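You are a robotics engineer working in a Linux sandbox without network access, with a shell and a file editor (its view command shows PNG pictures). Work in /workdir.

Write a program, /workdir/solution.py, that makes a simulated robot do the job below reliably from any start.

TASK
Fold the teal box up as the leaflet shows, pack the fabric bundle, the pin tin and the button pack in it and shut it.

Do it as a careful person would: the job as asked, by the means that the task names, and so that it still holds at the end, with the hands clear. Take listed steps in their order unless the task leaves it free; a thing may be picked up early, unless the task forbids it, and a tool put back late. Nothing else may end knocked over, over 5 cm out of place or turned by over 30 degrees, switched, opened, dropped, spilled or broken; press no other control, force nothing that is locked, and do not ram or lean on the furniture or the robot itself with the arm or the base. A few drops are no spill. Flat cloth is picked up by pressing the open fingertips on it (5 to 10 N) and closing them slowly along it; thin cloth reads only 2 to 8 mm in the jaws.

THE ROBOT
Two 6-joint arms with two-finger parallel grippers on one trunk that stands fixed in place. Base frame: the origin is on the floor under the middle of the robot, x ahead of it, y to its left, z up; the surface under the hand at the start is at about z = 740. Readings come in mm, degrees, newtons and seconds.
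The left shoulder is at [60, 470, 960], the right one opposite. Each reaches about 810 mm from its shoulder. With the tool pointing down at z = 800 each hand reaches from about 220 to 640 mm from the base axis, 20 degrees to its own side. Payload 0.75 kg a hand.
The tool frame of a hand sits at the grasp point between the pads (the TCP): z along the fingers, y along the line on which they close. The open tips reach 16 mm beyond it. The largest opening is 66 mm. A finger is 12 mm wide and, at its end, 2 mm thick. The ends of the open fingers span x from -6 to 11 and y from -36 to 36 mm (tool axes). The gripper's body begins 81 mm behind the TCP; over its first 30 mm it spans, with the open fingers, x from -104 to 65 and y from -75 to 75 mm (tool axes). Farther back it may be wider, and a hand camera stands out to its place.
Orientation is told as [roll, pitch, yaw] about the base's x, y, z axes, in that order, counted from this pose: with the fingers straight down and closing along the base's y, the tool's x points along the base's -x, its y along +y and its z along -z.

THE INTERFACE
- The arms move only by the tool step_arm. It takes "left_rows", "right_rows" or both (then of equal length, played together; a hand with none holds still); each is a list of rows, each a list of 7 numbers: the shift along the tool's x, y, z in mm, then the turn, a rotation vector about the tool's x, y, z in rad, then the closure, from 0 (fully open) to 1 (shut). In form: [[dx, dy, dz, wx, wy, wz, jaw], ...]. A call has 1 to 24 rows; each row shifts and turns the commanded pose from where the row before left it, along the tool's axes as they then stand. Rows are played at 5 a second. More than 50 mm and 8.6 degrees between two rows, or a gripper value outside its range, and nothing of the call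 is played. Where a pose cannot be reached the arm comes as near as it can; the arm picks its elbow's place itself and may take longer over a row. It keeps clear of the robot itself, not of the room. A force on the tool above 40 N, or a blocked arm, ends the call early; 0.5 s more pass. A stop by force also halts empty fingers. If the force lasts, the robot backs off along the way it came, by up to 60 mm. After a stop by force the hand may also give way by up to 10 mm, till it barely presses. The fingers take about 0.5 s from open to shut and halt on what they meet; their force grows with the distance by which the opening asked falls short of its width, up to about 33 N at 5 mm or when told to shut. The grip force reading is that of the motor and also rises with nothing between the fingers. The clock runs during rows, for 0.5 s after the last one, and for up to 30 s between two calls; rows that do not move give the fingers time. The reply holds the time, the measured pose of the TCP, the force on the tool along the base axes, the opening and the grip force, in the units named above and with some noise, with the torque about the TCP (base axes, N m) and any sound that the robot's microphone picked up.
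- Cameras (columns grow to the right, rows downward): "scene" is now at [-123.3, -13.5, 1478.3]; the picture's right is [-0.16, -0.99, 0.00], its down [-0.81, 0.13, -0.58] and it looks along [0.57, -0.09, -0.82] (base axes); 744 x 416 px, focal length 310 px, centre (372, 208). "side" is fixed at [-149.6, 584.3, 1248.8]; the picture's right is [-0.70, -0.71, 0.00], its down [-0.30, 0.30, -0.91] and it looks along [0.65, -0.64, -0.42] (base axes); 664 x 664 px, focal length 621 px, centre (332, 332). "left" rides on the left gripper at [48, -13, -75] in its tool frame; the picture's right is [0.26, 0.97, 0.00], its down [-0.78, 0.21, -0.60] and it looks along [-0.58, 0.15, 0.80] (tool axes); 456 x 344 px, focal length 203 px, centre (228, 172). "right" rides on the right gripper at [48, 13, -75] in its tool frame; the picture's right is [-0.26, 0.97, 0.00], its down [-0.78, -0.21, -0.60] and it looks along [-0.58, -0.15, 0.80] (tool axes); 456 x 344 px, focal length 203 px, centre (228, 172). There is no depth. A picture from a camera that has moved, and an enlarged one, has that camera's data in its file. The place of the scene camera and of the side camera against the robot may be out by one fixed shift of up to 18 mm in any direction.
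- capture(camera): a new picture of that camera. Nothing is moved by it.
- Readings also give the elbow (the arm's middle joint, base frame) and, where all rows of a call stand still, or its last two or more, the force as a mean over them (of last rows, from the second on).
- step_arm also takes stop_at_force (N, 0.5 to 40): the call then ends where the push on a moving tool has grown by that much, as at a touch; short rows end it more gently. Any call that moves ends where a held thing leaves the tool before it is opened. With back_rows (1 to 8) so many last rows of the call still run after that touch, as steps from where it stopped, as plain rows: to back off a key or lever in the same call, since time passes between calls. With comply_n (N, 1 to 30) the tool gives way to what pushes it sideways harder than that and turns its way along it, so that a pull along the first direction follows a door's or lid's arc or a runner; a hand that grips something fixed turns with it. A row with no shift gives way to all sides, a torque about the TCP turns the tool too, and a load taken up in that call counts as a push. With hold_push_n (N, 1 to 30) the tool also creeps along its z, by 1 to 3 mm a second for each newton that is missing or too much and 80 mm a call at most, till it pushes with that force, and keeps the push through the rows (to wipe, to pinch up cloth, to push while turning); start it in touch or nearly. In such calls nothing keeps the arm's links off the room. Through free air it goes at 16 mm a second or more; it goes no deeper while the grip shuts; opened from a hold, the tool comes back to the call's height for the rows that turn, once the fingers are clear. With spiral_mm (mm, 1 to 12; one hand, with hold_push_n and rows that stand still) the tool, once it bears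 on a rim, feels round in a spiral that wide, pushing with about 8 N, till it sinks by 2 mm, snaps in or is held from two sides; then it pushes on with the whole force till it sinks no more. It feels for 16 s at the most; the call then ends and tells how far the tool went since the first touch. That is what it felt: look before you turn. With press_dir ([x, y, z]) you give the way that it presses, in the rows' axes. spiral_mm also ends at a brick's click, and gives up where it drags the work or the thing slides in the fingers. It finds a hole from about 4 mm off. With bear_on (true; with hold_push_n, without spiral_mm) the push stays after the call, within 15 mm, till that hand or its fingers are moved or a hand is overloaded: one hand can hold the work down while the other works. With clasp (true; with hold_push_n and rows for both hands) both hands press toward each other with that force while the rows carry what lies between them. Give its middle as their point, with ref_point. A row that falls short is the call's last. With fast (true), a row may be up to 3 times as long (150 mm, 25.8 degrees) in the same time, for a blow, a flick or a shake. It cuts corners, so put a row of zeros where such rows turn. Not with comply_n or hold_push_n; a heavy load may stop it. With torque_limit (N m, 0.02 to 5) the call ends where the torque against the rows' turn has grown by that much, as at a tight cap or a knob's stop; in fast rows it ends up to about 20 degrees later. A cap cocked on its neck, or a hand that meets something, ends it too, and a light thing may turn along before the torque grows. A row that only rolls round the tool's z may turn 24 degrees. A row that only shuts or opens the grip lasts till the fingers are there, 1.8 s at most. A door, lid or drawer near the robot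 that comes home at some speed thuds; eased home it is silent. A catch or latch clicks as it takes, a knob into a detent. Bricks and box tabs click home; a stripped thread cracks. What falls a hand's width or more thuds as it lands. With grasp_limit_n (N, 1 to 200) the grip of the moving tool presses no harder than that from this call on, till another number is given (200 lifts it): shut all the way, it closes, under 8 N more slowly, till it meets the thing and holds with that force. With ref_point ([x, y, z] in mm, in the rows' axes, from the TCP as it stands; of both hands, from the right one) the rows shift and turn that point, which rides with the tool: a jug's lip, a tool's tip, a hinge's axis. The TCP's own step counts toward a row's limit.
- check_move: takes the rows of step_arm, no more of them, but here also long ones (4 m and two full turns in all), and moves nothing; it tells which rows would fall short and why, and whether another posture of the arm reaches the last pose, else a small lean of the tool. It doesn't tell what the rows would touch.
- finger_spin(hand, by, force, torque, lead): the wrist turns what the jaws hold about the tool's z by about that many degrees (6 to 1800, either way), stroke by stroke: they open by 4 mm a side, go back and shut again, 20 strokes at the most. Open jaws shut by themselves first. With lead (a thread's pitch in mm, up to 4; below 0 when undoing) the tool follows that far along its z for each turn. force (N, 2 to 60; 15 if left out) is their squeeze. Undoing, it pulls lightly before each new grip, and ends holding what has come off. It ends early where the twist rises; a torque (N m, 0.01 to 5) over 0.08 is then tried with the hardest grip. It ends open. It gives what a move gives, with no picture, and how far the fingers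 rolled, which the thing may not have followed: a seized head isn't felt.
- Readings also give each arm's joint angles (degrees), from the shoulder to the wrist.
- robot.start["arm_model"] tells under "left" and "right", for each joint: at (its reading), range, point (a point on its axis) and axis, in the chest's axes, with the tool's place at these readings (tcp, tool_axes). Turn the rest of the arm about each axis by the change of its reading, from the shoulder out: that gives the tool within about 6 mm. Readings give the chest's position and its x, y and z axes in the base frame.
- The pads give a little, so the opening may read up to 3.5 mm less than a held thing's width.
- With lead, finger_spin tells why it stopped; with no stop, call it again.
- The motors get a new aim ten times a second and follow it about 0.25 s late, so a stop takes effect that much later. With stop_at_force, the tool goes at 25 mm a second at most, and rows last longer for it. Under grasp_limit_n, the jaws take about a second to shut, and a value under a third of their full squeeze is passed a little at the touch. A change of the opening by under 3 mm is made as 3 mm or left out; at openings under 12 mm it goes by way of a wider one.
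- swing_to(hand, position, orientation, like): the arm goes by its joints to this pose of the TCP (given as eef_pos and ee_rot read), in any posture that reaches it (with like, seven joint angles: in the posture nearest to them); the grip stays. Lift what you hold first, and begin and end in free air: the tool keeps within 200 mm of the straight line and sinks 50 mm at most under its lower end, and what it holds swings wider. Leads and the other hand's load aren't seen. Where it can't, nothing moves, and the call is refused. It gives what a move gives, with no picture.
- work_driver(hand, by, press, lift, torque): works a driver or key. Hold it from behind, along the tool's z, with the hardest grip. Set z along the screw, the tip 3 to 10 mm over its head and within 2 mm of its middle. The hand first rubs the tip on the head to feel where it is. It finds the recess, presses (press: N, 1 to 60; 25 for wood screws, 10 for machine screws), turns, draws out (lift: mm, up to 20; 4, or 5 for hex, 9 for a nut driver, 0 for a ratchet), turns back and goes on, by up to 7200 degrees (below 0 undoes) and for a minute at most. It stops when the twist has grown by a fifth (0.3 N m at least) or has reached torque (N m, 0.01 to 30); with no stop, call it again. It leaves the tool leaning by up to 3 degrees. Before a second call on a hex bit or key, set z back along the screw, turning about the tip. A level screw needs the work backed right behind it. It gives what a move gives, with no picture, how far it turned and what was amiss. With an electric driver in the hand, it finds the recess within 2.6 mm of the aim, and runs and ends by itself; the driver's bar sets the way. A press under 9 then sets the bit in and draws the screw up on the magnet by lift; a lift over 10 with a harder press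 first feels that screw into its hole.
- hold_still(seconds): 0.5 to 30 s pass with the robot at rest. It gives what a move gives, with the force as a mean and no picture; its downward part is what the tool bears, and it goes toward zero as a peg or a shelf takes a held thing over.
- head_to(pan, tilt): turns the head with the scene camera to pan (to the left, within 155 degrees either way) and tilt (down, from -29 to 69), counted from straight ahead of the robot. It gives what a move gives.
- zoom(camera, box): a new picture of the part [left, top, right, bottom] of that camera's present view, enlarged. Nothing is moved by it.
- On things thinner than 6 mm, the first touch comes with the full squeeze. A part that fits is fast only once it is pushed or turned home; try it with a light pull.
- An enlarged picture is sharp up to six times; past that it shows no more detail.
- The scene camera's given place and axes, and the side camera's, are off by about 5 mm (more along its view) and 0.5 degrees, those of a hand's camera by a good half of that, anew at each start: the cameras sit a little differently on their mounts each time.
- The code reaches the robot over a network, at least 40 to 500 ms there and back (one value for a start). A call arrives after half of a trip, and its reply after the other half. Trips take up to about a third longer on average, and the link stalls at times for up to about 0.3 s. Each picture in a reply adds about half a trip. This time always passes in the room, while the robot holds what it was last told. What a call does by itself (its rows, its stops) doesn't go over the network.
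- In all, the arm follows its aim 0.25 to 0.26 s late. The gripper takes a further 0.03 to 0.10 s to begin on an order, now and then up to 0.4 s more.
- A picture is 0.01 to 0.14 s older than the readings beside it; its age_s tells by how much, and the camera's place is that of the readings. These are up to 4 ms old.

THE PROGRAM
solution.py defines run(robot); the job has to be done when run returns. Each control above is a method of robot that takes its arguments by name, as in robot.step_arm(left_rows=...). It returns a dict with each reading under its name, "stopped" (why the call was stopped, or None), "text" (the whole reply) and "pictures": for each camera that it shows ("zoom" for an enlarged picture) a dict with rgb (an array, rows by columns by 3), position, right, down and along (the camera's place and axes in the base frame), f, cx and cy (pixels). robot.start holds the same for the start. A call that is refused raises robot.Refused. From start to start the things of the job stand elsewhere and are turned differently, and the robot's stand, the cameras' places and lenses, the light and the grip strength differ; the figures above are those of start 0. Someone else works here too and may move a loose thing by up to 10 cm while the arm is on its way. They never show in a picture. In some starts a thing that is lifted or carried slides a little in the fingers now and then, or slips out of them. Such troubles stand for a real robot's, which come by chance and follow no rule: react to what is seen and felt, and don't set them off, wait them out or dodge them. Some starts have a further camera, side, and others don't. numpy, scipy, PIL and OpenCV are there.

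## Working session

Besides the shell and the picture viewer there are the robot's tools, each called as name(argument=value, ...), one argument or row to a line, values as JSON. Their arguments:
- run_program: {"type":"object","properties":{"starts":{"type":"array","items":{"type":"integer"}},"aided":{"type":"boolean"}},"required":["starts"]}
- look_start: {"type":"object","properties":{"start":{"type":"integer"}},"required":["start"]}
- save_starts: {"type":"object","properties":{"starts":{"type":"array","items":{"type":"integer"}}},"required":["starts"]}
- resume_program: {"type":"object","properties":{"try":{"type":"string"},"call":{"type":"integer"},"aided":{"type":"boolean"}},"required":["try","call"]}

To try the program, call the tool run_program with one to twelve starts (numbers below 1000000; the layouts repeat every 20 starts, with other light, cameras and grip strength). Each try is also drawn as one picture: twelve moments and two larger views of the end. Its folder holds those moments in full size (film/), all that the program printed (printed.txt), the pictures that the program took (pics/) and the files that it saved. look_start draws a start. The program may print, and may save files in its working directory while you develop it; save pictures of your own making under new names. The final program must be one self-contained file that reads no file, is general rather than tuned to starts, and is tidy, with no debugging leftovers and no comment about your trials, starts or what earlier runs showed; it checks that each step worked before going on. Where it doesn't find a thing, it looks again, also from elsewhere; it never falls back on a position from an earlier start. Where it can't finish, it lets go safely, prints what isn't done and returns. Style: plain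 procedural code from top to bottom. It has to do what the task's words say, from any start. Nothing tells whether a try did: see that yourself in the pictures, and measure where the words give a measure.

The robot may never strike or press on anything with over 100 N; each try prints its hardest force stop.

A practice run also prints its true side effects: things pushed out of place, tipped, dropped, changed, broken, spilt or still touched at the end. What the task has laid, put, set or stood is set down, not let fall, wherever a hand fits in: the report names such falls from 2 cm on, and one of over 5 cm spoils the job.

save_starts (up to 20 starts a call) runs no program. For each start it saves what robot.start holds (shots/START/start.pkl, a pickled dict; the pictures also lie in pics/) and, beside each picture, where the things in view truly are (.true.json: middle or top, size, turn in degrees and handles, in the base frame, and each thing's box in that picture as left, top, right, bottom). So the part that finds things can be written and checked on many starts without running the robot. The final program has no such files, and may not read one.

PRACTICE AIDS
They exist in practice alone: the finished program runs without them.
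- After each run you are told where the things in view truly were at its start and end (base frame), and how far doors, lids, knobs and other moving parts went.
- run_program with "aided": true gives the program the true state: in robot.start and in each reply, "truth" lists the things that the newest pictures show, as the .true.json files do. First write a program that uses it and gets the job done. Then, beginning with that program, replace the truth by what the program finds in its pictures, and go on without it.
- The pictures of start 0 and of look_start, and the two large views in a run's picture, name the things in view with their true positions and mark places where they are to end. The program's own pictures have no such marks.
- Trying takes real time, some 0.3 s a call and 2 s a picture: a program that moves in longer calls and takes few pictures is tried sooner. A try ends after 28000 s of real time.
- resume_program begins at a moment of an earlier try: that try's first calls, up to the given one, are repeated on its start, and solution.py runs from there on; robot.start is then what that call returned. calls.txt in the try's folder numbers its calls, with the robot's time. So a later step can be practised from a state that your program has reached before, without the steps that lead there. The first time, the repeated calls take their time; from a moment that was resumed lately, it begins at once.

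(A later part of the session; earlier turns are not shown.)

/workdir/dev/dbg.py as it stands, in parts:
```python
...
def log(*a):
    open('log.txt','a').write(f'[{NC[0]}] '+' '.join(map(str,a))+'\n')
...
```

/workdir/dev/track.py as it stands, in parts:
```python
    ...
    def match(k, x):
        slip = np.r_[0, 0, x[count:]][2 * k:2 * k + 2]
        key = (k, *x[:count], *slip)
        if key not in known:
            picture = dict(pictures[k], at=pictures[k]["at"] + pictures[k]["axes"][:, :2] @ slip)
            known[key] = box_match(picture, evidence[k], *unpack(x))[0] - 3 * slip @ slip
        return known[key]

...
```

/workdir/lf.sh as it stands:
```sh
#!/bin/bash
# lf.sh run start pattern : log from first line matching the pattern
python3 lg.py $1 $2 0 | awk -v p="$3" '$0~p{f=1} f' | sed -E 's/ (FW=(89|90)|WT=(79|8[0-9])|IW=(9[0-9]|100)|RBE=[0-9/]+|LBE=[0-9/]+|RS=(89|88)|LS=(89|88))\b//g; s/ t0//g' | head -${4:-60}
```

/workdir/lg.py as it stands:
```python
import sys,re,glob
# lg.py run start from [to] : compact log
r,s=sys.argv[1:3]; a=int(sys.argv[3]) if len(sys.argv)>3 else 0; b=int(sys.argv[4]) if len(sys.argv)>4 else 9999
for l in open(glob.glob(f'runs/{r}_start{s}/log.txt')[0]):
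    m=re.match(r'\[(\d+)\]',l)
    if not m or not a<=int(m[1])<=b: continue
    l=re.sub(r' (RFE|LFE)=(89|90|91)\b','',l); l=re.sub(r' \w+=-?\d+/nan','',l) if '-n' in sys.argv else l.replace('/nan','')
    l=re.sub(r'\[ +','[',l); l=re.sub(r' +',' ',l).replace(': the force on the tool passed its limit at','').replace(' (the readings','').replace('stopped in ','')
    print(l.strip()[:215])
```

run_program(
  starts=[4,11,1,18,0,6],
  aided=true,
)

```text
start 4: the program ran to its end; ended at 1160 s after 587 calls; force stops 0; side effects: none; picture: runs/057_start4/film.png
truly, at the start (base frame, mm): teal box middle [463.0, -91.0, 741.0], turned -167.0 degrees; fabric bundle middle [265.0, 226.0, 749.0], turned -151.0 degrees; teal box inside top [463.0, -93.0, 743.0], turned -167.0 degrees; pin tin middle [370.0, 362.0, 749.0], turned -96.0 degrees; button pack middle [470.0, 261.0, 749.0], turned -87.0 degrees; teal box inner wall middle [424.0, 74.0, 741.0], turned to -0.0 degrees (shut 90.0, open 0.0); teal box wall top middle [431.0, 46.0, 741.0], turned to -0.0 degrees (shut 90.0, open 0.0); teal box right front ear middle [333.0, -6.0, 741.0], turned to -0.0 degrees (shut 90.0, open 0.0); teal box front wall middle [437.0, 18.0, 741.0], turned to -0.0 degrees (shut 90.0, open 0.0); teal box right side middle [359.0, -116.0, 741.0], turned to -0.0 degrees (shut 90.0, open 0.0); teal box left front ear middle [541.0, 43.0, 741.0], turned to -0.0 degrees (shut 90.0, open 0.0); teal box right back ear middle [384.0, -225.0, 741.0], turned to 0.0 degrees (shut 90.0, open 0.0); yellow t-shirt middle [765.0, 239.0, 768.0], its own corners (two of the hem, then the upper outer ends) [[702.0, 257.0, 742.0], [731.0, 170.0, 742.0], [761.0, 143.0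, 741.0], [721.0, 321.0, 741.0]], the middle of its top edge [865.0, 218.0, 742.0], 20% lying open; teal box back wall middle [489.0, -201.0, 741.0], turned to -0.0 degrees (shut 90.0, open 0.0); teal box left side middle [567.0, -67.0, 741.0], turned to -0.0 degrees (shut 90.0, open 0.0); teal box right lid wing middle [420.0, -330.0, 741.0], turned to 0.0 degrees (shut 90.0, open 0.0)
truly, at the end (base frame, mm): teal box middle [402.0, 26.0, 741.0], turned 176.0 degrees; fabric bundle middle [399.0, -3.0, 752.0], turned -4.0 degrees; teal box inside top [402.0, 25.0, 743.0], turned 176.0 degrees; pin tin middle [430.0, 55.0, 752.0], turned -169.0 degrees; button pack middle [372.0, 59.0, 752.0], turned -4.0 degrees; folded yellow t-shirt middle [368.0, -653.0, 771.0], turned -89.0 degrees; folded yellow t-shirt middle [366.0, -650.0, 750.0], turned -91.0 degrees; teal box wall top middle [408.0, 110.0, 793.0], turned to 79.9 degrees (shut 90.0, open 0.0); teal box right front ear middle [356.0, 113.0, 767.0], turned to 89.6 degrees (shut 90.0, open 0.0); teal box front wall middle [408.0, 113.0, 767.0], turned to 89.5 degrees (shut 90.0, open 0.0); teal box inner wall middle [408.0, 106.0, 769.0], turned to 99.1 degrees (shut 90.0, open 0.0); teal box lid flap middle [407.0, 102.0, 768.0], turned to 88.6 degrees (shut 90.0, open 0.0); teal box left front ear middle [460.0, 106.0, 767.0], turned to 89.6 degrees (shut 90.0, open 0.0); thread cone middle [645.0, 615.0, 771.0], turned -90.0 degrees; teal box lid middle [402.0, 21.0, 791.0], turned to 91.6 degrees (shut 90.0, open 0.0); teal box right side middle [321.0, 32.0, 767.0], turned to 89.4 degrees (shut 90.0, open 0.0)
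truly, parts that move: teal box inner wall turns from 90 (shut) to 0 (open) degrees: -0 at the start, -0 to 109.5 on the way, 99.1 at the end; teal box wall top turns from 90 (shut) to 0 (open) degrees: -0 at the start, -0.1 to 95.1 on the way, 79.9 at the end; teal box right front ear turns from 90 (shut) to 0 (open) degrees: -0 at the start, -22.7 to 146.8 on the way, 89.6 at the end; teal box front wall turns from 90 (shut) to 0 (open) degrees: -0 at the start, -0 to 90.8 on the way, 89.5 at the end; teal box right side turns from 90 (shut) to 0 (open) degrees: -0 at the start, -0 to 144.3 on the way, 89.4 at the end; teal box left front ear turns from 90 (shut) to 0 (open) degrees: -0 at the start, -2.9 to 143.1 on the way, 89.6 at the end; teal box right back ear turns from 90 (shut) to 0 (open) degrees: 0 at the start, -22.7 to 146.2 on the way, 91.5 at the end; teal box back wall turns from 90 (shut) to 0 (open) degrees: -0 at the start, -2 to 90.5 on the way, 89.7 at the end
end 587 box [402, 26, 741] y176 t0 RS=89 RFE=90 LFE=90 FW=90 WT=80 IW=99 L=92 LF=89

start 11: the program ran to its end; ended at 1028 s after 591 calls; force stops 0; side effects: none; picture: runs/057_start11/film.png
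truly, at the start (base frame, mm): teal box middle [427.0, -24.0, 741.0], turned -169.0 degrees; fabric bundle middle [235.0, 382.0, 749.0], turned 132.0 degrees; teal box inside top [428.0, -25.0, 743.0], turned -169.0 degrees; pin tin middle [441.0, 397.0, 749.0], turned -34.0 degrees; button pack middle [334.0, 428.0, 749.0], turned -90.0 degrees; teal box right front ear middle [301.0, 67.0, 741.0], turned to -0.0 degrees (shut 90.0, open 0.0); teal box right side middle [322.0, -44.0, 741.0], turned to -0.0 degrees (shut 90.0, open 0.0); teal box front wall middle [406.0, 87.0, 741.0], turned to -0.0 degrees (shut 90.0, open 0.0); teal box wall top middle [401.0, 115.0, 741.0], turned to -0.0 degrees (shut 90.0, open 0.0); teal box inner wall middle [395.0, 143.0, 741.0], turned to -0.0 degrees (shut 90.0, open 0.0); teal box right back ear middle [343.0, -154.0, 741.0], turned to 0.0 degrees (shut 90.0, open 0.0); teal box back wall middle [449.0, -134.0, 741.0], turned to -0.0 degrees (shut 90.0, open 0.0); teal box left front ear middle [511.0, 107.0, 741.0], turned to -0.0 degrees (shut 90.0, open 0.0); teal box left side middle [533.0, -3.0, 741.0], turned to -0.0 degrees (shut 90.0, open 0.0); teal box right lid wing middle [374.0, -260.0, 741.0], turned to 0.0 degrees (shut 90.0, open 0.0); teal box left back ear middle [554.0, -113.0, 741.0], turned to 0.0 degrees (shut 90.0, open 0.0)
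truly, at the end (base frame, mm): teal box middle [400.0, 29.0, 741.0], turned -177.0 degrees; fabric bundle middle [399.0, -1.0, 752.0], turned -177.0 degrees; teal box inside top [400.0, 27.0, 743.0], turned -177.0 degrees; pin tin middle [425.0, 58.0, 752.0], turned -120.0 degrees; button pack middle [365.0, 56.0, 752.0], turned 3.0 degrees; folded yellow t-shirt middle [368.0, -603.0, 771.0], turned -89.0 degrees; folded yellow t-shirt middle [366.0, -600.0, 750.0], turned -91.0 degrees; teal box wall top middle [396.0, 112.0, 793.0], turned to 80.4 degrees (shut 90.0, open 0.0); teal box front wall middle [396.0, 115.0, 767.0], turned to 89.5 degrees (shut 90.0, open 0.0); teal box right front ear middle [343.0, 109.0, 767.0], turned to 89.6 degrees (shut 90.0, open 0.0); teal box inner wall middle [396.0, 108.0, 768.0], turned to 98.7 degrees (shut 90.0, open 0.0); teal box lid flap middle [396.0, 104.0, 770.0], turned to 86.7 degrees (shut 90.0, open 0.0); teal box left front ear middle [448.0, 114.0, 767.0], turned to 89.6 degrees (shut 90.0, open 0.0); teal box lid middle [400.0, 21.0, 792.0], turned to 93.0 degrees (shut 90.0, open 0.0); teal box right side middle [318.0, 24.0, 767.0], turned to 89.5 degrees (shut 90.0, open 0.0); teal box right lid wing middle [323.0, 21.0, 772.0], turned to 89.4 degrees (shut 90.0, open 0.0)
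truly, parts that move: teal box right front ear turns from 90 (shut) to 0 (open) degrees: -0 at the start, -18 to 145.3 on the way, 89.6 at the end; teal box right side turns from 90 (shut) to 0 (open) degrees: -0 at the start, -0 to 142.6 on the way, 89.5 at the end; teal box front wall turns from 90 (shut) to 0 (open) degrees: -0 at the start, -0 to 90.7 on the way, 89.5 at the end; teal box wall top turns from 90 (shut) to 0 (open) degrees: -0 at the start, -0.1 to 95 on the way, 80.4 at the end; teal box inner wall turns from 90 (shut) to 0 (open) degrees: -0 at the start, -0 to 107.6 on the way, 98.7 at the end; teal box right back ear turns from 90 (shut) to 0 (open) degrees: 0 at the start, -18 to 145.2 on the way, 89.4 at the end; teal box back wall turns from 90 (shut) to 0 (open) degrees: -0 at the start, -2.1 to 90.5 on the way, 87.5 at the end; teal box left front ear turns from 90 (shut) to 0 (open) degrees: -0 at the start, -1.7 to 141.8 on the way, 89.6 at the end
end 591 box [400, 29, 741] y-177 t0 RS=90 RFE=90 LFE=90 FW=90 WT=80 IW=99 L=93 LF=87 RW=89

start 1: the program ran to its end; ended at 1424 s after 654 calls; force stops 0; side effects: none; picture: runs/057_start1/film.png
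truly, at the start (base frame, mm): teal box middle [443.0, -76.0, 741.0], turned -146.0 degrees; fabric bundle middle [369.0, 307.0, 749.0], turned 51.0 degrees; teal box inside top [444.0, -78.0, 743.0], turned -146.0 degrees; pin tin middle [531.0, 231.0, 749.0], turned -153.0 degrees; button pack middle [670.0, 239.0, 749.0], turned -79.0 degrees; teal box right front ear middle [291.0, -42.0, 741.0], turned to -0.0 degrees (shut 90.0, open 0.0); teal box right side middle [353.0, -136.0, 741.0], turned to -0.0 degrees (shut 90.0, open 0.0); teal box front wall middle [380.0, 17.0, 741.0], turned to -0.0 degrees (shut 90.0, open 0.0); teal box wall top middle [364.0, 41.0, 741.0], turned to -0.0 degrees (shut 90.0, open 0.0); teal box inner wall middle [349.0, 65.0, 741.0], turned to -0.0 degrees (shut 90.0, open 0.0); teal box right back ear middle [415.0, -229.0, 741.0], turned to 0.0 degrees (shut 90.0, open 0.0); teal box left front ear middle [469.0, 77.0, 741.0], turned to -0.0 degrees (shut 90.0, open 0.0); teal box back wall middle [505.0, -170.0, 741.0], turned to -0.0 degrees (shut 90.0, open 0.0); teal box left side middle [532.0, -17.0, 741.0], turned to -0.0 degrees (shut 90.0, open 0.0); teal box left back ear middle [594.0, -110.0, 741.0], turned to 0.0 degrees (shut 90.0, open 0.0); teal box right lid wing middle [485.0, -315.0, 741.0], turned to 0.0 degrees (shut 90.0, open 0.0)
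truly, at the end (base frame, mm): teal box middle [397.0, 28.0, 741.0], turned -179.0 degrees; fabric bundle middle [396.0, 0.0, 752.0], turned 1.0 degrees; teal box inside top [397.0, 26.0, 743.0], turned -179.0 degrees; pin tin middle [421.0, 58.0, 752.0], turned 162.0 degrees; button pack middle [365.0, 58.0, 752.0], turned 1.0 degrees; folded yellow t-shirt middle [468.0, -653.0, 771.0], turned -89.0 degrees; folded yellow t-shirt middle [466.0, -650.0, 750.0], turned -91.0 degrees; teal box wall top middle [396.0, 112.0, 793.0], turned to 84.7 degrees (shut 90.0, open 0.0); teal box front wall middle [395.0, 115.0, 767.0], turned to 89.5 degrees (shut 90.0, open 0.0); teal box right front ear middle [343.0, 110.0, 767.0], turned to 89.6 degrees (shut 90.0, open 0.0); teal box inner wall middle [396.0, 108.0, 768.0], turned to 94.4 degrees (shut 90.0, open 0.0); teal box lid flap middle [396.0, 103.0, 771.0], turned to 87.1 degrees (shut 90.0, open 0.0); teal box left front ear middle [448.0, 113.0, 767.0], turned to 89.6 degrees (shut 90.0, open 0.0); teal box lid middle [397.0, 21.0, 792.0], turned to 92.6 degrees (shut 90.0, open 0.0); teal box right side middle [316.0, 26.0, 767.0], turned to 89.6 degrees (shut 90.0, open 0.0); teal box right lid wing middle [321.0, 23.0, 772.0], turned to 91.4 degrees (shut 90.0, open 0.0)
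truly, parts that move: teal box right front ear turns from 90 (shut) to 0 (open) degrees: -0 at the start, -20.2 to 146.4 on the way, 89.6 at the end; teal box right side turns from 90 (shut) to 0 (open) degrees: -0 at the start, -0 to 143.4 on the way, 89.6 at the end; teal box front wall turns from 90 (shut) to 0 (open) degrees: -0 at the start, -0 to 90.9 on the way, 89.5 at the end; teal box wall top turns from 90 (shut) to 0 (open) degrees: -0 at the start, -0.1 to 96.2 on the way, 84.7 at the end; teal box inner wall turns from 90 (shut) to 0 (open) degrees: -0 at the start, -0 to 109.3 on the way, 94.4 at the end; teal box right back ear turns from 90 (shut) to 0 (open) degrees: 0 at the start, -20.2 to 146.5 on the way, 89.4 at the end; teal box left front ear turns from 90 (shut) to 0 (open) degrees: -0 at the start, -0.4 to 141.1 on the way, 89.6 at the end; teal box back wall turns from 90 (shut) to 0 (open) degrees: -0 at the start, -2.1 to 90.5 on the way, 87.5 at the end
end 654 box [397, 28, 741] y-179 t0 RS=90 RFE=90 LFE=90 FW=90 WT=85 IW=94 L=93 LF=87 RW=91

start 18: the program ran to its end; ended at 1081 s after 564 calls; force stops 0; side effects: none; picture: runs/057_start18/film.png
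truly, at the start (base frame, mm): teal box middle [409.0, -43.0, 741.0], turned -152.0 degrees; fabric bundle middle [307.0, 315.0, 749.0], turned 22.0 degrees; teal box inside top [410.0, -44.0, 743.0], turned -152.0 degrees; pin tin middle [412.0, 303.0, 749.0], turned 44.0 degrees; button pack middle [636.0, 315.0, 749.0], turned -13.0 degrees; teal box right front ear middle [262.0, 6.0, 741.0], turned to -0.0 degrees (shut 90.0, open 0.0); teal box right side middle [314.0, -93.0, 741.0], turned to -0.0 degrees (shut 90.0, open 0.0); teal box front wall middle [356.0, 56.0, 741.0], turned to -0.0 degrees (shut 90.0, open 0.0); teal box wall top middle [343.0, 82.0, 741.0], turned to -0.0 degrees (shut 90.0, open 0.0); teal box inner wall middle [330.0, 107.0, 741.0], turned to -0.0 degrees (shut 90.0, open 0.0); teal box right back ear middle [367.0, -192.0, 741.0], turned to 0.0 degrees (shut 90.0, open 0.0); teal box left front ear middle [451.0, 107.0, 741.0], turned to -0.0 degrees (shut 90.0, open 0.0); teal box left side middle [504.0, 7.0, 741.0], turned to -0.0 degrees (shut 90.0, open 0.0); teal box back wall middle [462.0, -142.0, 741.0], turned to -0.0 degrees (shut 90.0, open 0.0); teal box left back ear middle [556.0, -92.0, 741.0], turned to 0.0 degrees (shut 90.0, open 0.0); teal box right lid wing middle [428.0, -285.0, 741.0], turned to 0.0 degrees (shut 90.0, open 0.0)
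truly, at the end (base frame, mm): teal box middle [400.0, 31.0, 741.0], turned -177.0 degrees; fabric bundle middle [404.0, -3.0, 752.0], turned 2.0 degrees; teal box inside top [400.0, 29.0, 743.0], turned -177.0 degrees; pin tin middle [421.0, 58.0, 752.0], turned -14.0 degrees; button pack middle [366.0, 63.0, 752.0], turned -87.0 degrees; folded yellow t-shirt middle [418.0, -653.0, 771.0], turned -89.0 degrees; folded yellow t-shirt middle [416.0, -650.0, 750.0], turned -91.0 degrees; teal box wall top middle [395.0, 114.0, 793.0], turned to 81.3 degrees (shut 90.0, open 0.0); teal box front wall middle [395.0, 118.0, 767.0], turned to 89.5 degrees (shut 90.0, open 0.0); teal box inner wall middle [395.0, 111.0, 768.0], turned to 97.8 degrees (shut 90.0, open 0.0); teal box right front ear middle [343.0, 112.0, 767.0], turned to 89.6 degrees (shut 90.0, open 0.0); teal box lid flap middle [396.0, 106.0, 773.0], turned to 87.6 degrees (shut 90.0, open 0.0); teal box left front ear middle [448.0, 117.0, 767.0], turned to 89.6 degrees (shut 90.0, open 0.0); teal box lid middle [400.0, 24.0, 793.0], turned to 92.0 degrees (shut 90.0, open 0.0); teal box right lid wing middle [323.0, 23.0, 773.0], turned to 91.2 degrees (shut 90.0, open 0.0); teal box right side middle [318.0, 27.0, 767.0], turned to 89.4 degrees (shut 90.0, open 0.0)
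truly, parts that move: teal box right front ear turns from 90 (shut) to 0 (open) degrees: -0 at the start, -17.5 to 144.4 on the way, 89.6 at the end; teal box right side turns from 90 (shut) to 0 (open) degrees: -0 at the start, -0 to 142.4 on the way, 89.4 at the end; teal box front wall turns from 90 (shut) to 0 (open) degrees: -0 at the start, -0 to 90.8 on the way, 89.5 at the end; teal box wall top turns from 90 (shut) to 0 (open) degrees: -0 at the start, -0.1 to 95.3 on the way, 81.3 at the end; teal box inner wall turns from 90 (shut) to 0 (open) degrees: -0 at the start, -0 to 110 on the way, 97.8 at the end; teal box right back ear turns from 90 (shut) to 0 (open) degrees: 0 at the start, -17.5 to 143.5 on the way, 89.4 at the end; teal box left front ear turns from 90 (shut) to 0 (open) degrees: -0 at the start, -3.3 to 141.3 on the way, 89.6 at the end; teal box left side turns from 90 (shut) to 0 (open) degrees: -0 at the start, -0 to 136.1 on the way, 88.7 at the end
end 564 box [400, 31, 741] y-177 t0 RS=89 RFE=90 LFE=90 FW=90 WT=81 IW=98 L=92 LF=88 RW=91

start 0: the program ran to its end; ended at 1177 s after 520 calls; force stops 0; side effects: none; picture: runs/057_start0/film.png
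truly, at the start (base frame, mm): teal box middle [434.0, -246.0, 741.0], turned 174.0 degrees; fabric bundle middle [384.0, 253.0, 749.0], turned -92.0 degrees; teal box inside top [434.0, -247.0, 743.0], turned 174.0 degrees; pin tin middle [672.0, 271.0, 749.0], turned 77.0 degrees; button pack middle [640.0, 171.0, 749.0], turned 54.0 degrees; teal box right front ear middle [339.0, -123.0, 741.0], turned to -0.0 degrees (shut 90.0, open 0.0); teal box right side middle [327.0, -235.0, 741.0], turned to -0.0 degrees (shut 90.0, open 0.0); teal box inner wall middle [451.0, -77.0, 741.0], turned to -0.0 degrees (shut 90.0, open 0.0); teal box wall top middle [448.0, -105.0, 741.0], turned to -0.0 degrees (shut 90.0, open 0.0); teal box front wall middle [445.0, -134.0, 741.0], turned to -0.0 degrees (shut 90.0, open 0.0); teal box right back ear middle [316.0, -346.0, 741.0], turned to 0.0 degrees (shut 90.0, open 0.0); teal box left front ear middle [551.0, -145.0, 741.0], turned to -0.0 degrees (shut 90.0, open 0.0); teal box back wall middle [422.0, -357.0, 741.0], turned to -0.0 degrees (shut 90.0, open 0.0); teal box left side middle [540.0, -257.0, 741.0], turned to -0.0 degrees (shut 90.0, open 0.0)
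truly, at the end (base frame, mm): teal box middle [393.0, 32.0, 741.0], turned -175.0 degrees; fabric bundle middle [396.0, 1.0, 752.0], turned 5.0 degrees; teal box inside top [393.0, 31.0, 743.0], turned -175.0 degrees; pin tin middle [430.0, 59.0, 752.0], turned 22.0 degrees; button pack middle [361.0, 61.0, 752.0], turned 5.0 degrees; teal box wall top middle [386.0, 115.0, 793.0], turned to 83.2 degrees (shut 90.0, open 0.0); teal box front wall middle [385.0, 119.0, 767.0], turned to 89.5 degrees (shut 90.0, open 0.0); teal box inner wall middle [386.0, 112.0, 768.0], turned to 95.9 degrees (shut 90.0, open 0.0); teal box left front ear middle [438.0, 120.0, 767.0], turned to 89.6 degrees (shut 90.0, open 0.0); teal box lid flap middle [386.0, 107.0, 772.0], turned to 87.5 degrees (shut 90.0, open 0.0); teal box right front ear middle [334.0, 111.0, 767.0], turned to 89.6 degrees (shut 90.0, open 0.0); folded yellow t-shirt middle [468.0, -753.0, 771.0], turned -89.0 degrees; folded yellow t-shirt middle [466.0, -750.0, 750.0], turned -91.0 degrees; leaflet middle [735.0, -330.0, 873.0], turned -87.0 degrees; teal box lid middle [394.0, 25.0, 793.0], turned to 92.2 degrees (shut 90.0, open 0.0); teal box left lid wing middle [470.0, 35.0, 773.0], turned to 91.3 degrees (shut 90.0, open 0.0)
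truly, parts that move: teal box right front ear turns from 90 (shut) to 0 (open) degrees: -0 at the start, -17.7 to 144.5 on the way, 89.6 at the end; teal box right side turns from 90 (shut) to 0 (open) degrees: -0 at the start, -0 to 142.5 on the way, 88.8 at the end; teal box inner wall turns from 90 (shut) to 0 (open) degrees: -0 at the start, -0 to 109.4 on the way, 95.9 at the end; teal box wall top turns from 90 (shut) to 0 (open) degrees: -0 at the start, -0.1 to 94.5 on the way, 83.2 at the end; teal box front wall turns from 90 (shut) to 0 (open) degrees: -0 at the start, -0 to 90.6 on the way, 89.5 at the end; teal box right back ear turns from 90 (shut) to 0 (open) degrees: 0 at the start, -17.7 to 142.5 on the way, 89.4 at the end; teal box left front ear turns from 90 (shut) to 0 (open) degrees: -0 at the start, -5.7 to 142.9 on the way, 89.6 at the end; teal box back wall turns from 90 (shut) to 0 (open) degrees: -0 at the start, -2 to 90.5 on the way, 87.5 at the end
end 520 box [393, 32, 741] y-175 t0 RFE=90 LFE=90 FW=90 WT=83 IW=96 L=92 LF=88 LW=91

start 6: the program ran to its end; ended at 918 s after 510 calls; force stops 0; side effects: none; picture: runs/057_start6/film.png
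truly, at the start (base frame, mm): teal box middle [403.0, -74.0, 741.0], turned -171.0 degrees; fabric bundle middle [332.0, 257.0, 749.0], turned -170.0 degrees; teal box inside top [403.0, -76.0, 743.0], turned -171.0 degrees; pin tin middle [535.0, 265.0, 749.0], turned -1.0 degrees; button pack middle [460.0, 231.0, 749.0], turned -98.0 degrees; teal box right side middle [297.0, -91.0, 741.0], turned to -0.0 degrees (shut 90.0, open 0.0); teal box right back ear middle [315.0, -201.0, 741.0], turned to 0.0 degrees (shut 90.0, open 0.0); teal box back wall middle [420.0, -185.0, 741.0], turned to -0.0 degrees (shut 90.0, open 0.0); teal box inner wall middle [376.0, 93.0, 741.0], turned to -0.0 degrees (shut 90.0, open 0.0); teal box right front ear middle [279.0, 20.0, 741.0], turned to -0.0 degrees (shut 90.0, open 0.0); teal box front wall middle [385.0, 37.0, 741.0], turned to -0.0 degrees (shut 90.0, open 0.0); teal box wall top middle [380.0, 65.0, 741.0], turned to -0.0 degrees (shut 90.0, open 0.0); teal box left side middle [508.0, -57.0, 741.0], turned to -0.0 degrees (shut 90.0, open 0.0); teal box left back ear middle [526.0, -167.0, 741.0], turned to 0.0 degrees (shut 90.0, open 0.0); teal box left front ear middle [490.0, 54.0, 741.0], turned to -0.0 degrees (shut 90.0, open 0.0); teal box right lid wing middle [342.0, -309.0, 741.0], turned to 0.0 degrees (shut 90.0, open 0.0)
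truly, at the end (base frame, mm): teal box middle [401.0, 37.0, 741.0], turned -176.0 degrees; fabric bundle middle [403.0, 5.0, 752.0], turned -176.0 degrees; teal box inside top [402.0, 35.0, 743.0], turned -176.0 degrees; pin tin middle [424.0, 67.0, 752.0], turned -79.0 degrees; button pack middle [366.0, 64.0, 752.0], turned 4.0 degrees; folded yellow t-shirt middle [368.0, -653.0, 771.0], turned -89.0 degrees; folded yellow t-shirt middle [366.0, -650.0, 750.0], turned -91.0 degrees; teal box wall top middle [396.0, 120.0, 793.0], turned to 80.6 degrees (shut 90.0, open 0.0); teal box front wall middle [395.0, 124.0, 767.0], turned to 89.5 degrees (shut 90.0, open 0.0); teal box inner wall middle [396.0, 117.0, 768.0], turned to 98.5 degrees (shut 90.0, open 0.0); teal box right front ear middle [343.0, 117.0, 767.0], turned to 89.6 degrees (shut 90.0, open 0.0); teal box lid flap middle [396.0, 112.0, 773.0], turned to 87.8 degrees (shut 90.0, open 0.0); teal box left front ear middle [448.0, 124.0, 767.0], turned to 89.6 degrees (shut 90.0, open 0.0); thread cone middle [645.0, 615.0, 771.0], turned -90.0 degrees; teal box lid middle [402.0, 30.0, 793.0], turned to 91.8 degrees (shut 90.0, open 0.0); teal box right lid wing middle [325.0, 28.0, 774.0], turned to 90.4 degrees (shut 90.0, open 0.0)
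truly, parts that move: teal box right side turns from 90 (shut) to 0 (open) degrees: -0 at the start, -0 to 143.3 on the way, 88.7 at the end; teal box right back ear turns from 90 (shut) to 0 (open) degrees: 0 at the start, -20 to 142.2 on the way, 89.4 at the end; teal box back wall turns from 90 (shut) to 0 (open) degrees: -0 at the start, -2.1 to 90.5 on the way, 87.5 at the end; teal box inner wall turns from 90 (shut) to 0 (open) degrees: -0 at the start, -0 to 108.7 on the way, 98.5 at the end; teal box right front ear turns from 90 (shut) to 0 (open) degrees: -0 at the start, -20 to 146 on the way, 89.6 at the end; teal box front wall turns from 90 (shut) to 0 (open) degrees: -0 at the start, -0 to 90.7 on the way, 89.5 at the end; teal box wall top turns from 90 (shut) to 0 (open) degrees: -0 at the start, -0 to 96.1 on the way, 80.6 at the end; teal box left side turns from 90 (shut) to 0 (open) degrees: -0 at the start, -0 to 137.4 on the way, 88.7 at the end
end 510 box [401, 37, 741] y-176 t0 RFE=90 LFE=90 FW=90 WT=81 IW=98 L=92 LF=88 RW=90
```

```bash
cd /workdir && mkdir -p bak && cp -r dev bak/dev057
cat > sumlog.py <<'EOF'
import sys,re,glob,itertools
for f in sorted(glob.glob(f'runs/{sys.argv[1]}_start*/log.txt')):
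    L=open(f).read().split('\n'); tags=[]
    for l in L:
        m=re.match(r'\[(\d+)\] +([^:]*):?(.*)',l)
        if not m: continue
        t=m[2]
        if t.startswith('MISHAP') or t.startswith('FAILED'): tags.append(f'!!{m[1]} '+l[l.index(t):][:70]+'!!')
        elif t=='stopped': tags.append('(left tool)' if 'left the tool' in l else '(STOP)')
        elif t=='heard': tags.append('<'+m[3].strip()[:30]+'>')
        elif t in('tipped','side','fold_ears','front up','top over','hooked','back up','swept','flap','cradled','pressed','set','repeat_until') or t.startswith(('squeezed','press ','gripped')): tags.append(t.split(' a')[0])
    ag=[float(x) for x in re.findall(r' ag (\S+)',' '.join(L))]
    print(f.split('/')[1],f'minag {min(ag or [0]):.2f}',' '.join(k+(f'*{n}' if (n:=len(list(g)))>1 else '') for k,g in itertools.groupby(tags)))
EOF
python3 sumlog.py 056; python3 sumlog.py 057; for s in 4 11 1 18 0 6; do ./lf.sh 057 $s cradled | cut -c1-170; done
```

```text
056_start11 minag 0.93 tipped*2 side*2 fold_ears*2 front up top over (left tool) squeezed 18 <click, click> press 22 hooked*2 back up swept*2 flap !!448 FAILED Trouble("the fabric bundle isn't to be seen")!!
056_start2 minag 0.85 tipped side*2 fold_ears*2 front up top over (left tool) squeezed 18 <click, click> press 22 hooked*2 back up (left tool) swept*2 flap gripped set gripped set gripped set cradled pressed cradled pressed (STOP) !!584 MISHAP stopped in row 4 (right hand): the force on the tool passed its!! repeat_until*2 !!598 FAILED Trouble("the lid doesn't go in")!!
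056_start4 minag 0.61 tipped*4 side*2 fold_ears*2 front up top over squeezed 18 <click, click> press 22 hooked back up (left tool) swept*2 (left tool) swept flap gripped set gripped set gripped set cradled pressed !!606 MISHAP the box doesn't look as it should: box [403, 13, 741] y-179 t0 !! repeat_until*3 !!615 FAILED Trouble("the box doesn't look as it should")!!
056_start7 minag 0.92 tipped*2 side*2 fold_ears*2 front up top over !!241 MISHAP the wall top doesn't fold: box [408, -39, 741] y-165 t0 RS=90 L!! repeat_until top over (left tool) squeezed 18 press 22 <click, click> press 27 hooked back up (left tool) swept (left tool) swept flap gripped set gripped set gripped set cradled pressed*2
056_start9 minag 0.61 tipped*2 side*2 fold_ears*2 front up top over !!233 MISHAP the wall top doesn't fold: box [407, -38, 741] y-165 t0 RS=90 L!! repeat_until top over (left tool) squeezed 18 <click, click> press 22 hooked*2 back up swept*2 flap gripped set gripped set gripped set gripped set cradled pressed !!649 MISHAP the box doesn't look as it should: box [409, 7, 741] y-179 t0 R!! repeat_until*3 !!658 FAILED Trouble("the box doesn't look as it should")!!
057_start0 minag 0.91 tipped side*2 fold_ears*2 front up top over squeezed 18 <click, click> press 22 hooked back up (left tool) swept (left tool) swept flap gripped set gripped set gripped set cradled pressed
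057_start1 minag 0.92 tipped side*2 fold_ears*2 front up top over squeezed 18 <click, click> press 22 hooked*2 back up (left tool) swept*2 (left tool) swept flap gripped set gripped (left tool) set !!514 MISHAP stopped in row 5 (left hand): the held thing left the tool; the!! repeat_until gripped set gripped set gripped set cradled pressed
057_start11 minag 0.92 tipped*2 side*2 fold_ears*2 front up top over (left tool) squeezed 18 <click, click> press 22 hooked*2 back up (left tool) swept (left tool) swept flap gripped set gripped set gripped set gripped set cradled pressed
057_start18 minag 0.92 tipped*2 side*2 fold_ears*2 front up top over squeezed 18 <click, click> press 22 hooked back up swept (left tool) swept (left tool) swept flap gripped set gripped set gripped set cradled pressed
057_start4 minag 0.92 tipped*2 side*2 fold_ears*2 front up top over squeezed 18 <click, click> press 22 hooked*2 back up swept (left tool) swept*2 flap gripped set gripped set gripped set cradled pressed
057_start6 minag 0.90 tipped*2 side*2 fold_ears*2 front up top over (left tool) squeezed 18 press 22 <click, click> press 27 hooked back up (left tool) swept (left tool) swept flap gripped set gripped set gripped set cradled pressed
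[569] cradled: box [401, 24, 741] y176 BW=90 L=54 LF=65 LW=87 | l p=[-3 -93 43] e=[-3 -2 -1] F=[7 -6 4] w=0.0 | r p=[-4 67 60] e=[-4 2 3] F=[0 4 -5] w=63.7
[577] flap in: box [401, 26, 741] y176 BW=87 L=61 LF=121 RW=87 LW=87 | l p=[4 -38 116] e=[4 9 3] F=[2 -5 4] w=37.8 | r p=[-1 60 63] e=[-1 -5 5] F=[0 3 -4] w=64.1
[579] lowered: box [401, 26, 741] y176 BW=87 L=78 LF=122 LW=87 | l p=[4 -50 78] e=[4 10 8] F=[-5 2 3] w=38.5 | r p=[-1 60 63] e=[-1 -5 5] F=[1 2 -5] w=64.1
[581] pressed: box [402, 26, 741] y176 BW=90 L=91 LF=89 LW=88 | l p=[1 -74 46] e=[1 -2 -2] F=[-2 2 6] w=60.5 | r p=[-3 61 63] e=[-3 -4 6] F=[-1 -2 -5] w=64.1
[587] shut_lid: at [402 26] y176 err [0.1 0. 0.2] ag 0.92 BW=89 L=93/92 ;
[576] cradled: box [400, 25, 741] y-177 BW=90 L=58 LF=66 LW=90 | l p=[-1 -91 45] e=[-1 -1 1] F=[0 -2 3] w=0.0 | r p=[-2 65 59] e=[-2 0 2] F=[-2 3 -4] w=63.7
[581] flap in: box [398, 26, 741] y-176 BW=89 L=62 LF=116 RW=89 LW=90 | l p=[4 -42 114] e=[4 5 1] F=[7 -13 1] w=38.5 | r p=[0 61 61] e=[0 -4 4] F=[-4 2 -5] w=64.1
[583] lowered: box [399, 26, 741] y-176 BW=90 L=77 LF=115 LW=90 | l p=[4 -54 75] e=[4 6 5] F=[-6 4 0] w=38.5 | r p=[0 61 61] e=[0 -4 4] F=[-4 2 -5] w=64.1
[585] pressed: box [400, 28, 741] y-177 BW=89 L=93 LF=87 LW=90 | l p=[1 -76 44] e=[1 -3 -4] F=[-1 3 6] w=60.1 | r p=[0 61 60] e=[0 -4 3] F=[-2 0 -5] w=63.7
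[591] shut_lid: at [401 28] y183 err [0.9 -0.5 0.2] ag 0.92 BW=87 L=95/93 ;
[639] cradled: box [399, 29, 741] y-179 BW=90 L=62 LF=67 LW=91 | l p=[0 -91 43] e=[0 -1 -1] F=[-3 -1 1] w=0.0 | r p=[-2 70 54] e=[-2 5 -3] F=[0 4 -4] w=63.4
[644] flap in: box [397, 28, 741] y-179 BW=85 L=71 LF=105 RW=92 LW=91 | l p=[3 -43 112] e=[3 3 -1] F=[8 -13 1] w=38.5 | r p=[1 65 56] e=[1 0 -1] F=[-2 3 -4] w=63.7
[646] lowered: box [397, 27, 741] y-179 BW=87 L=83 LF=98 LW=90 | l p=[3 -56 77] e=[3 4 7] F=[-3 2 2] w=38.3 | r p=[1 65 56] e=[1 0 -1] F=[-3 2 -4] w=63.7
[648] pressed: box [398, 27, 741] y-179 BW=90 L=92 LF=88 LW=90 | l p=[2 -78 44] e=[2 -5 -4] F=[-2 3 5] w=60.1 | r p=[1 66 56] e=[1 0 -1] F=[2 2 -4] w=63.5
[654] shut_lid: at [398 28] y181 err [0.8 0. 0.4] ag 0.92 BW=87 L=94/93 ;
[549] cradled: box [401, 25, 741] y-176 BW=90 L=60 LF=67 LW=90 | l p=[-1 -91 44] e=[-1 0 0] F=[-2 0 3] w=0.0 | r p=[-2 63 59] e=[-2 -2 2] F=[-1 3 -5] w=63.4
[554] flap in: box [399, 27, 741] y-176 BW=90 L=63 LF=114 RW=91 LW=90 | l p=[3 -45 115] e=[3 2 2] F=[9 -14 2] w=38.1 | r p=[-1 60 62] e=[-1 -5 4] F=[0 5 -4] w=63.9
[556] lowered: box [399, 28, 741] y-176 BW=90 L=75 LF=120 RW=91 | l p=[4 -52 78] e=[4 8 8] F=[-7 5 0] w=37.9 | r p=[0 60 61] e=[0 -6 4] F=[1 5 -4] w=63.9
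[558] pressed: box [400, 31, 741] y-177 BW=90 L=92 LF=88 LW=90 | l p=[0 -74 46] e=[0 -1 -2] F=[-4 3 5] w=59.8 | r p=[0 59 62] e=[0 -6 5] F=[1 -1 -5] w=63.6
[564] shut_lid: at [401 32] y183 err [0.8 0.5 0.4] ag 0.92 BW=87 L=93/92 ;
[504] cradled: box [394, 27, 741] y-175 BW=90 L=58 LF=68 LW=91 | l p=[0 -91 44] e=[0 -1 0] F=[1 -3 -7] w=0.0 | r p=[-2 66 59] e=[-2 1 2] F=[0 4 -5] w=64.0
[510] flap in: box [392, 29, 741] y-174 BW=88 L=63 LF=114 RW=92 LW=91 | l p=[0 -43 115] e=[0 3 2] F=[7 -13 2] w=38.2 | r p=[0 60 62] e=[0 -5 5] F=[3 5 -4] w=64.5
[512] lowered: box [390, 30, 741] y-174 BW=88 L=79 LF=121 LW=91 | l p=[5 -52 74] e=[5 7 4] F=[-6 6 1] w=36.3 | r p=[0 59 62] e=[0 -6 5] F=[2 3 -5] w=64.5
[514] pressed: box [393, 32, 741] y-175 BW=90 L=92 LF=88 LW=91 | l p=[2 -75 43] e=[2 -2 -4] F=[-2 3 4] w=60.3 | r p=[0 60 62] e=[0 -5 5] F=[3 1 -4] w=64.3
[520] shut_lid: at [395 32] y185 err [2.3 0. -0. ] ag 0.91 BW=87 L=94/92 ;
[495] cradled: box [403, 31, 741] y-176 BW=90 L=54 LF=66 LW=91 | l p=[-2 -92 43] e=[-2 -2 -1] F=[-8 3 -7] w=0.0 | r p=[-2 63 62] e=[-2 -2 5] F=[2 4 -4] w=64.2
[500] flap in: box [400, 34, 741] y-175 BW=88 L=60 LF=120 RW=90 LW=91 | l p=[4 -41 114] e=[4 6 1] F=[9 -13 2] w=38.2 | r p=[1 57 64] e=[1 -8 7] F=[4 4 -4] w=64.6
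[502] lowered: box [401, 34, 741] y-175 BW=88 L=77 LF=122 LW=91 | l p=[4 -52 77] e=[4 7 7] F=[-6 3 1] w=38.0 | r p=[1 57 64] e=[1 -8 7] F=[3 5 -4] w=64.6
[504] pressed: box [402, 37, 741] y-176 BW=90 L=92 LF=88 LW=91 | l p=[1 -75 44] e=[1 -2 -4] F=[-2 3 6] w=60.4 | r p=[-1 58 65] e=[-1 -7 7] F=[5 2 -3] w=64.4
[510] shut_lid: at [403 36] y184 err [1.8 -0.5 -0. ] ag 0.91 BW=88 L=93/92 ;
```

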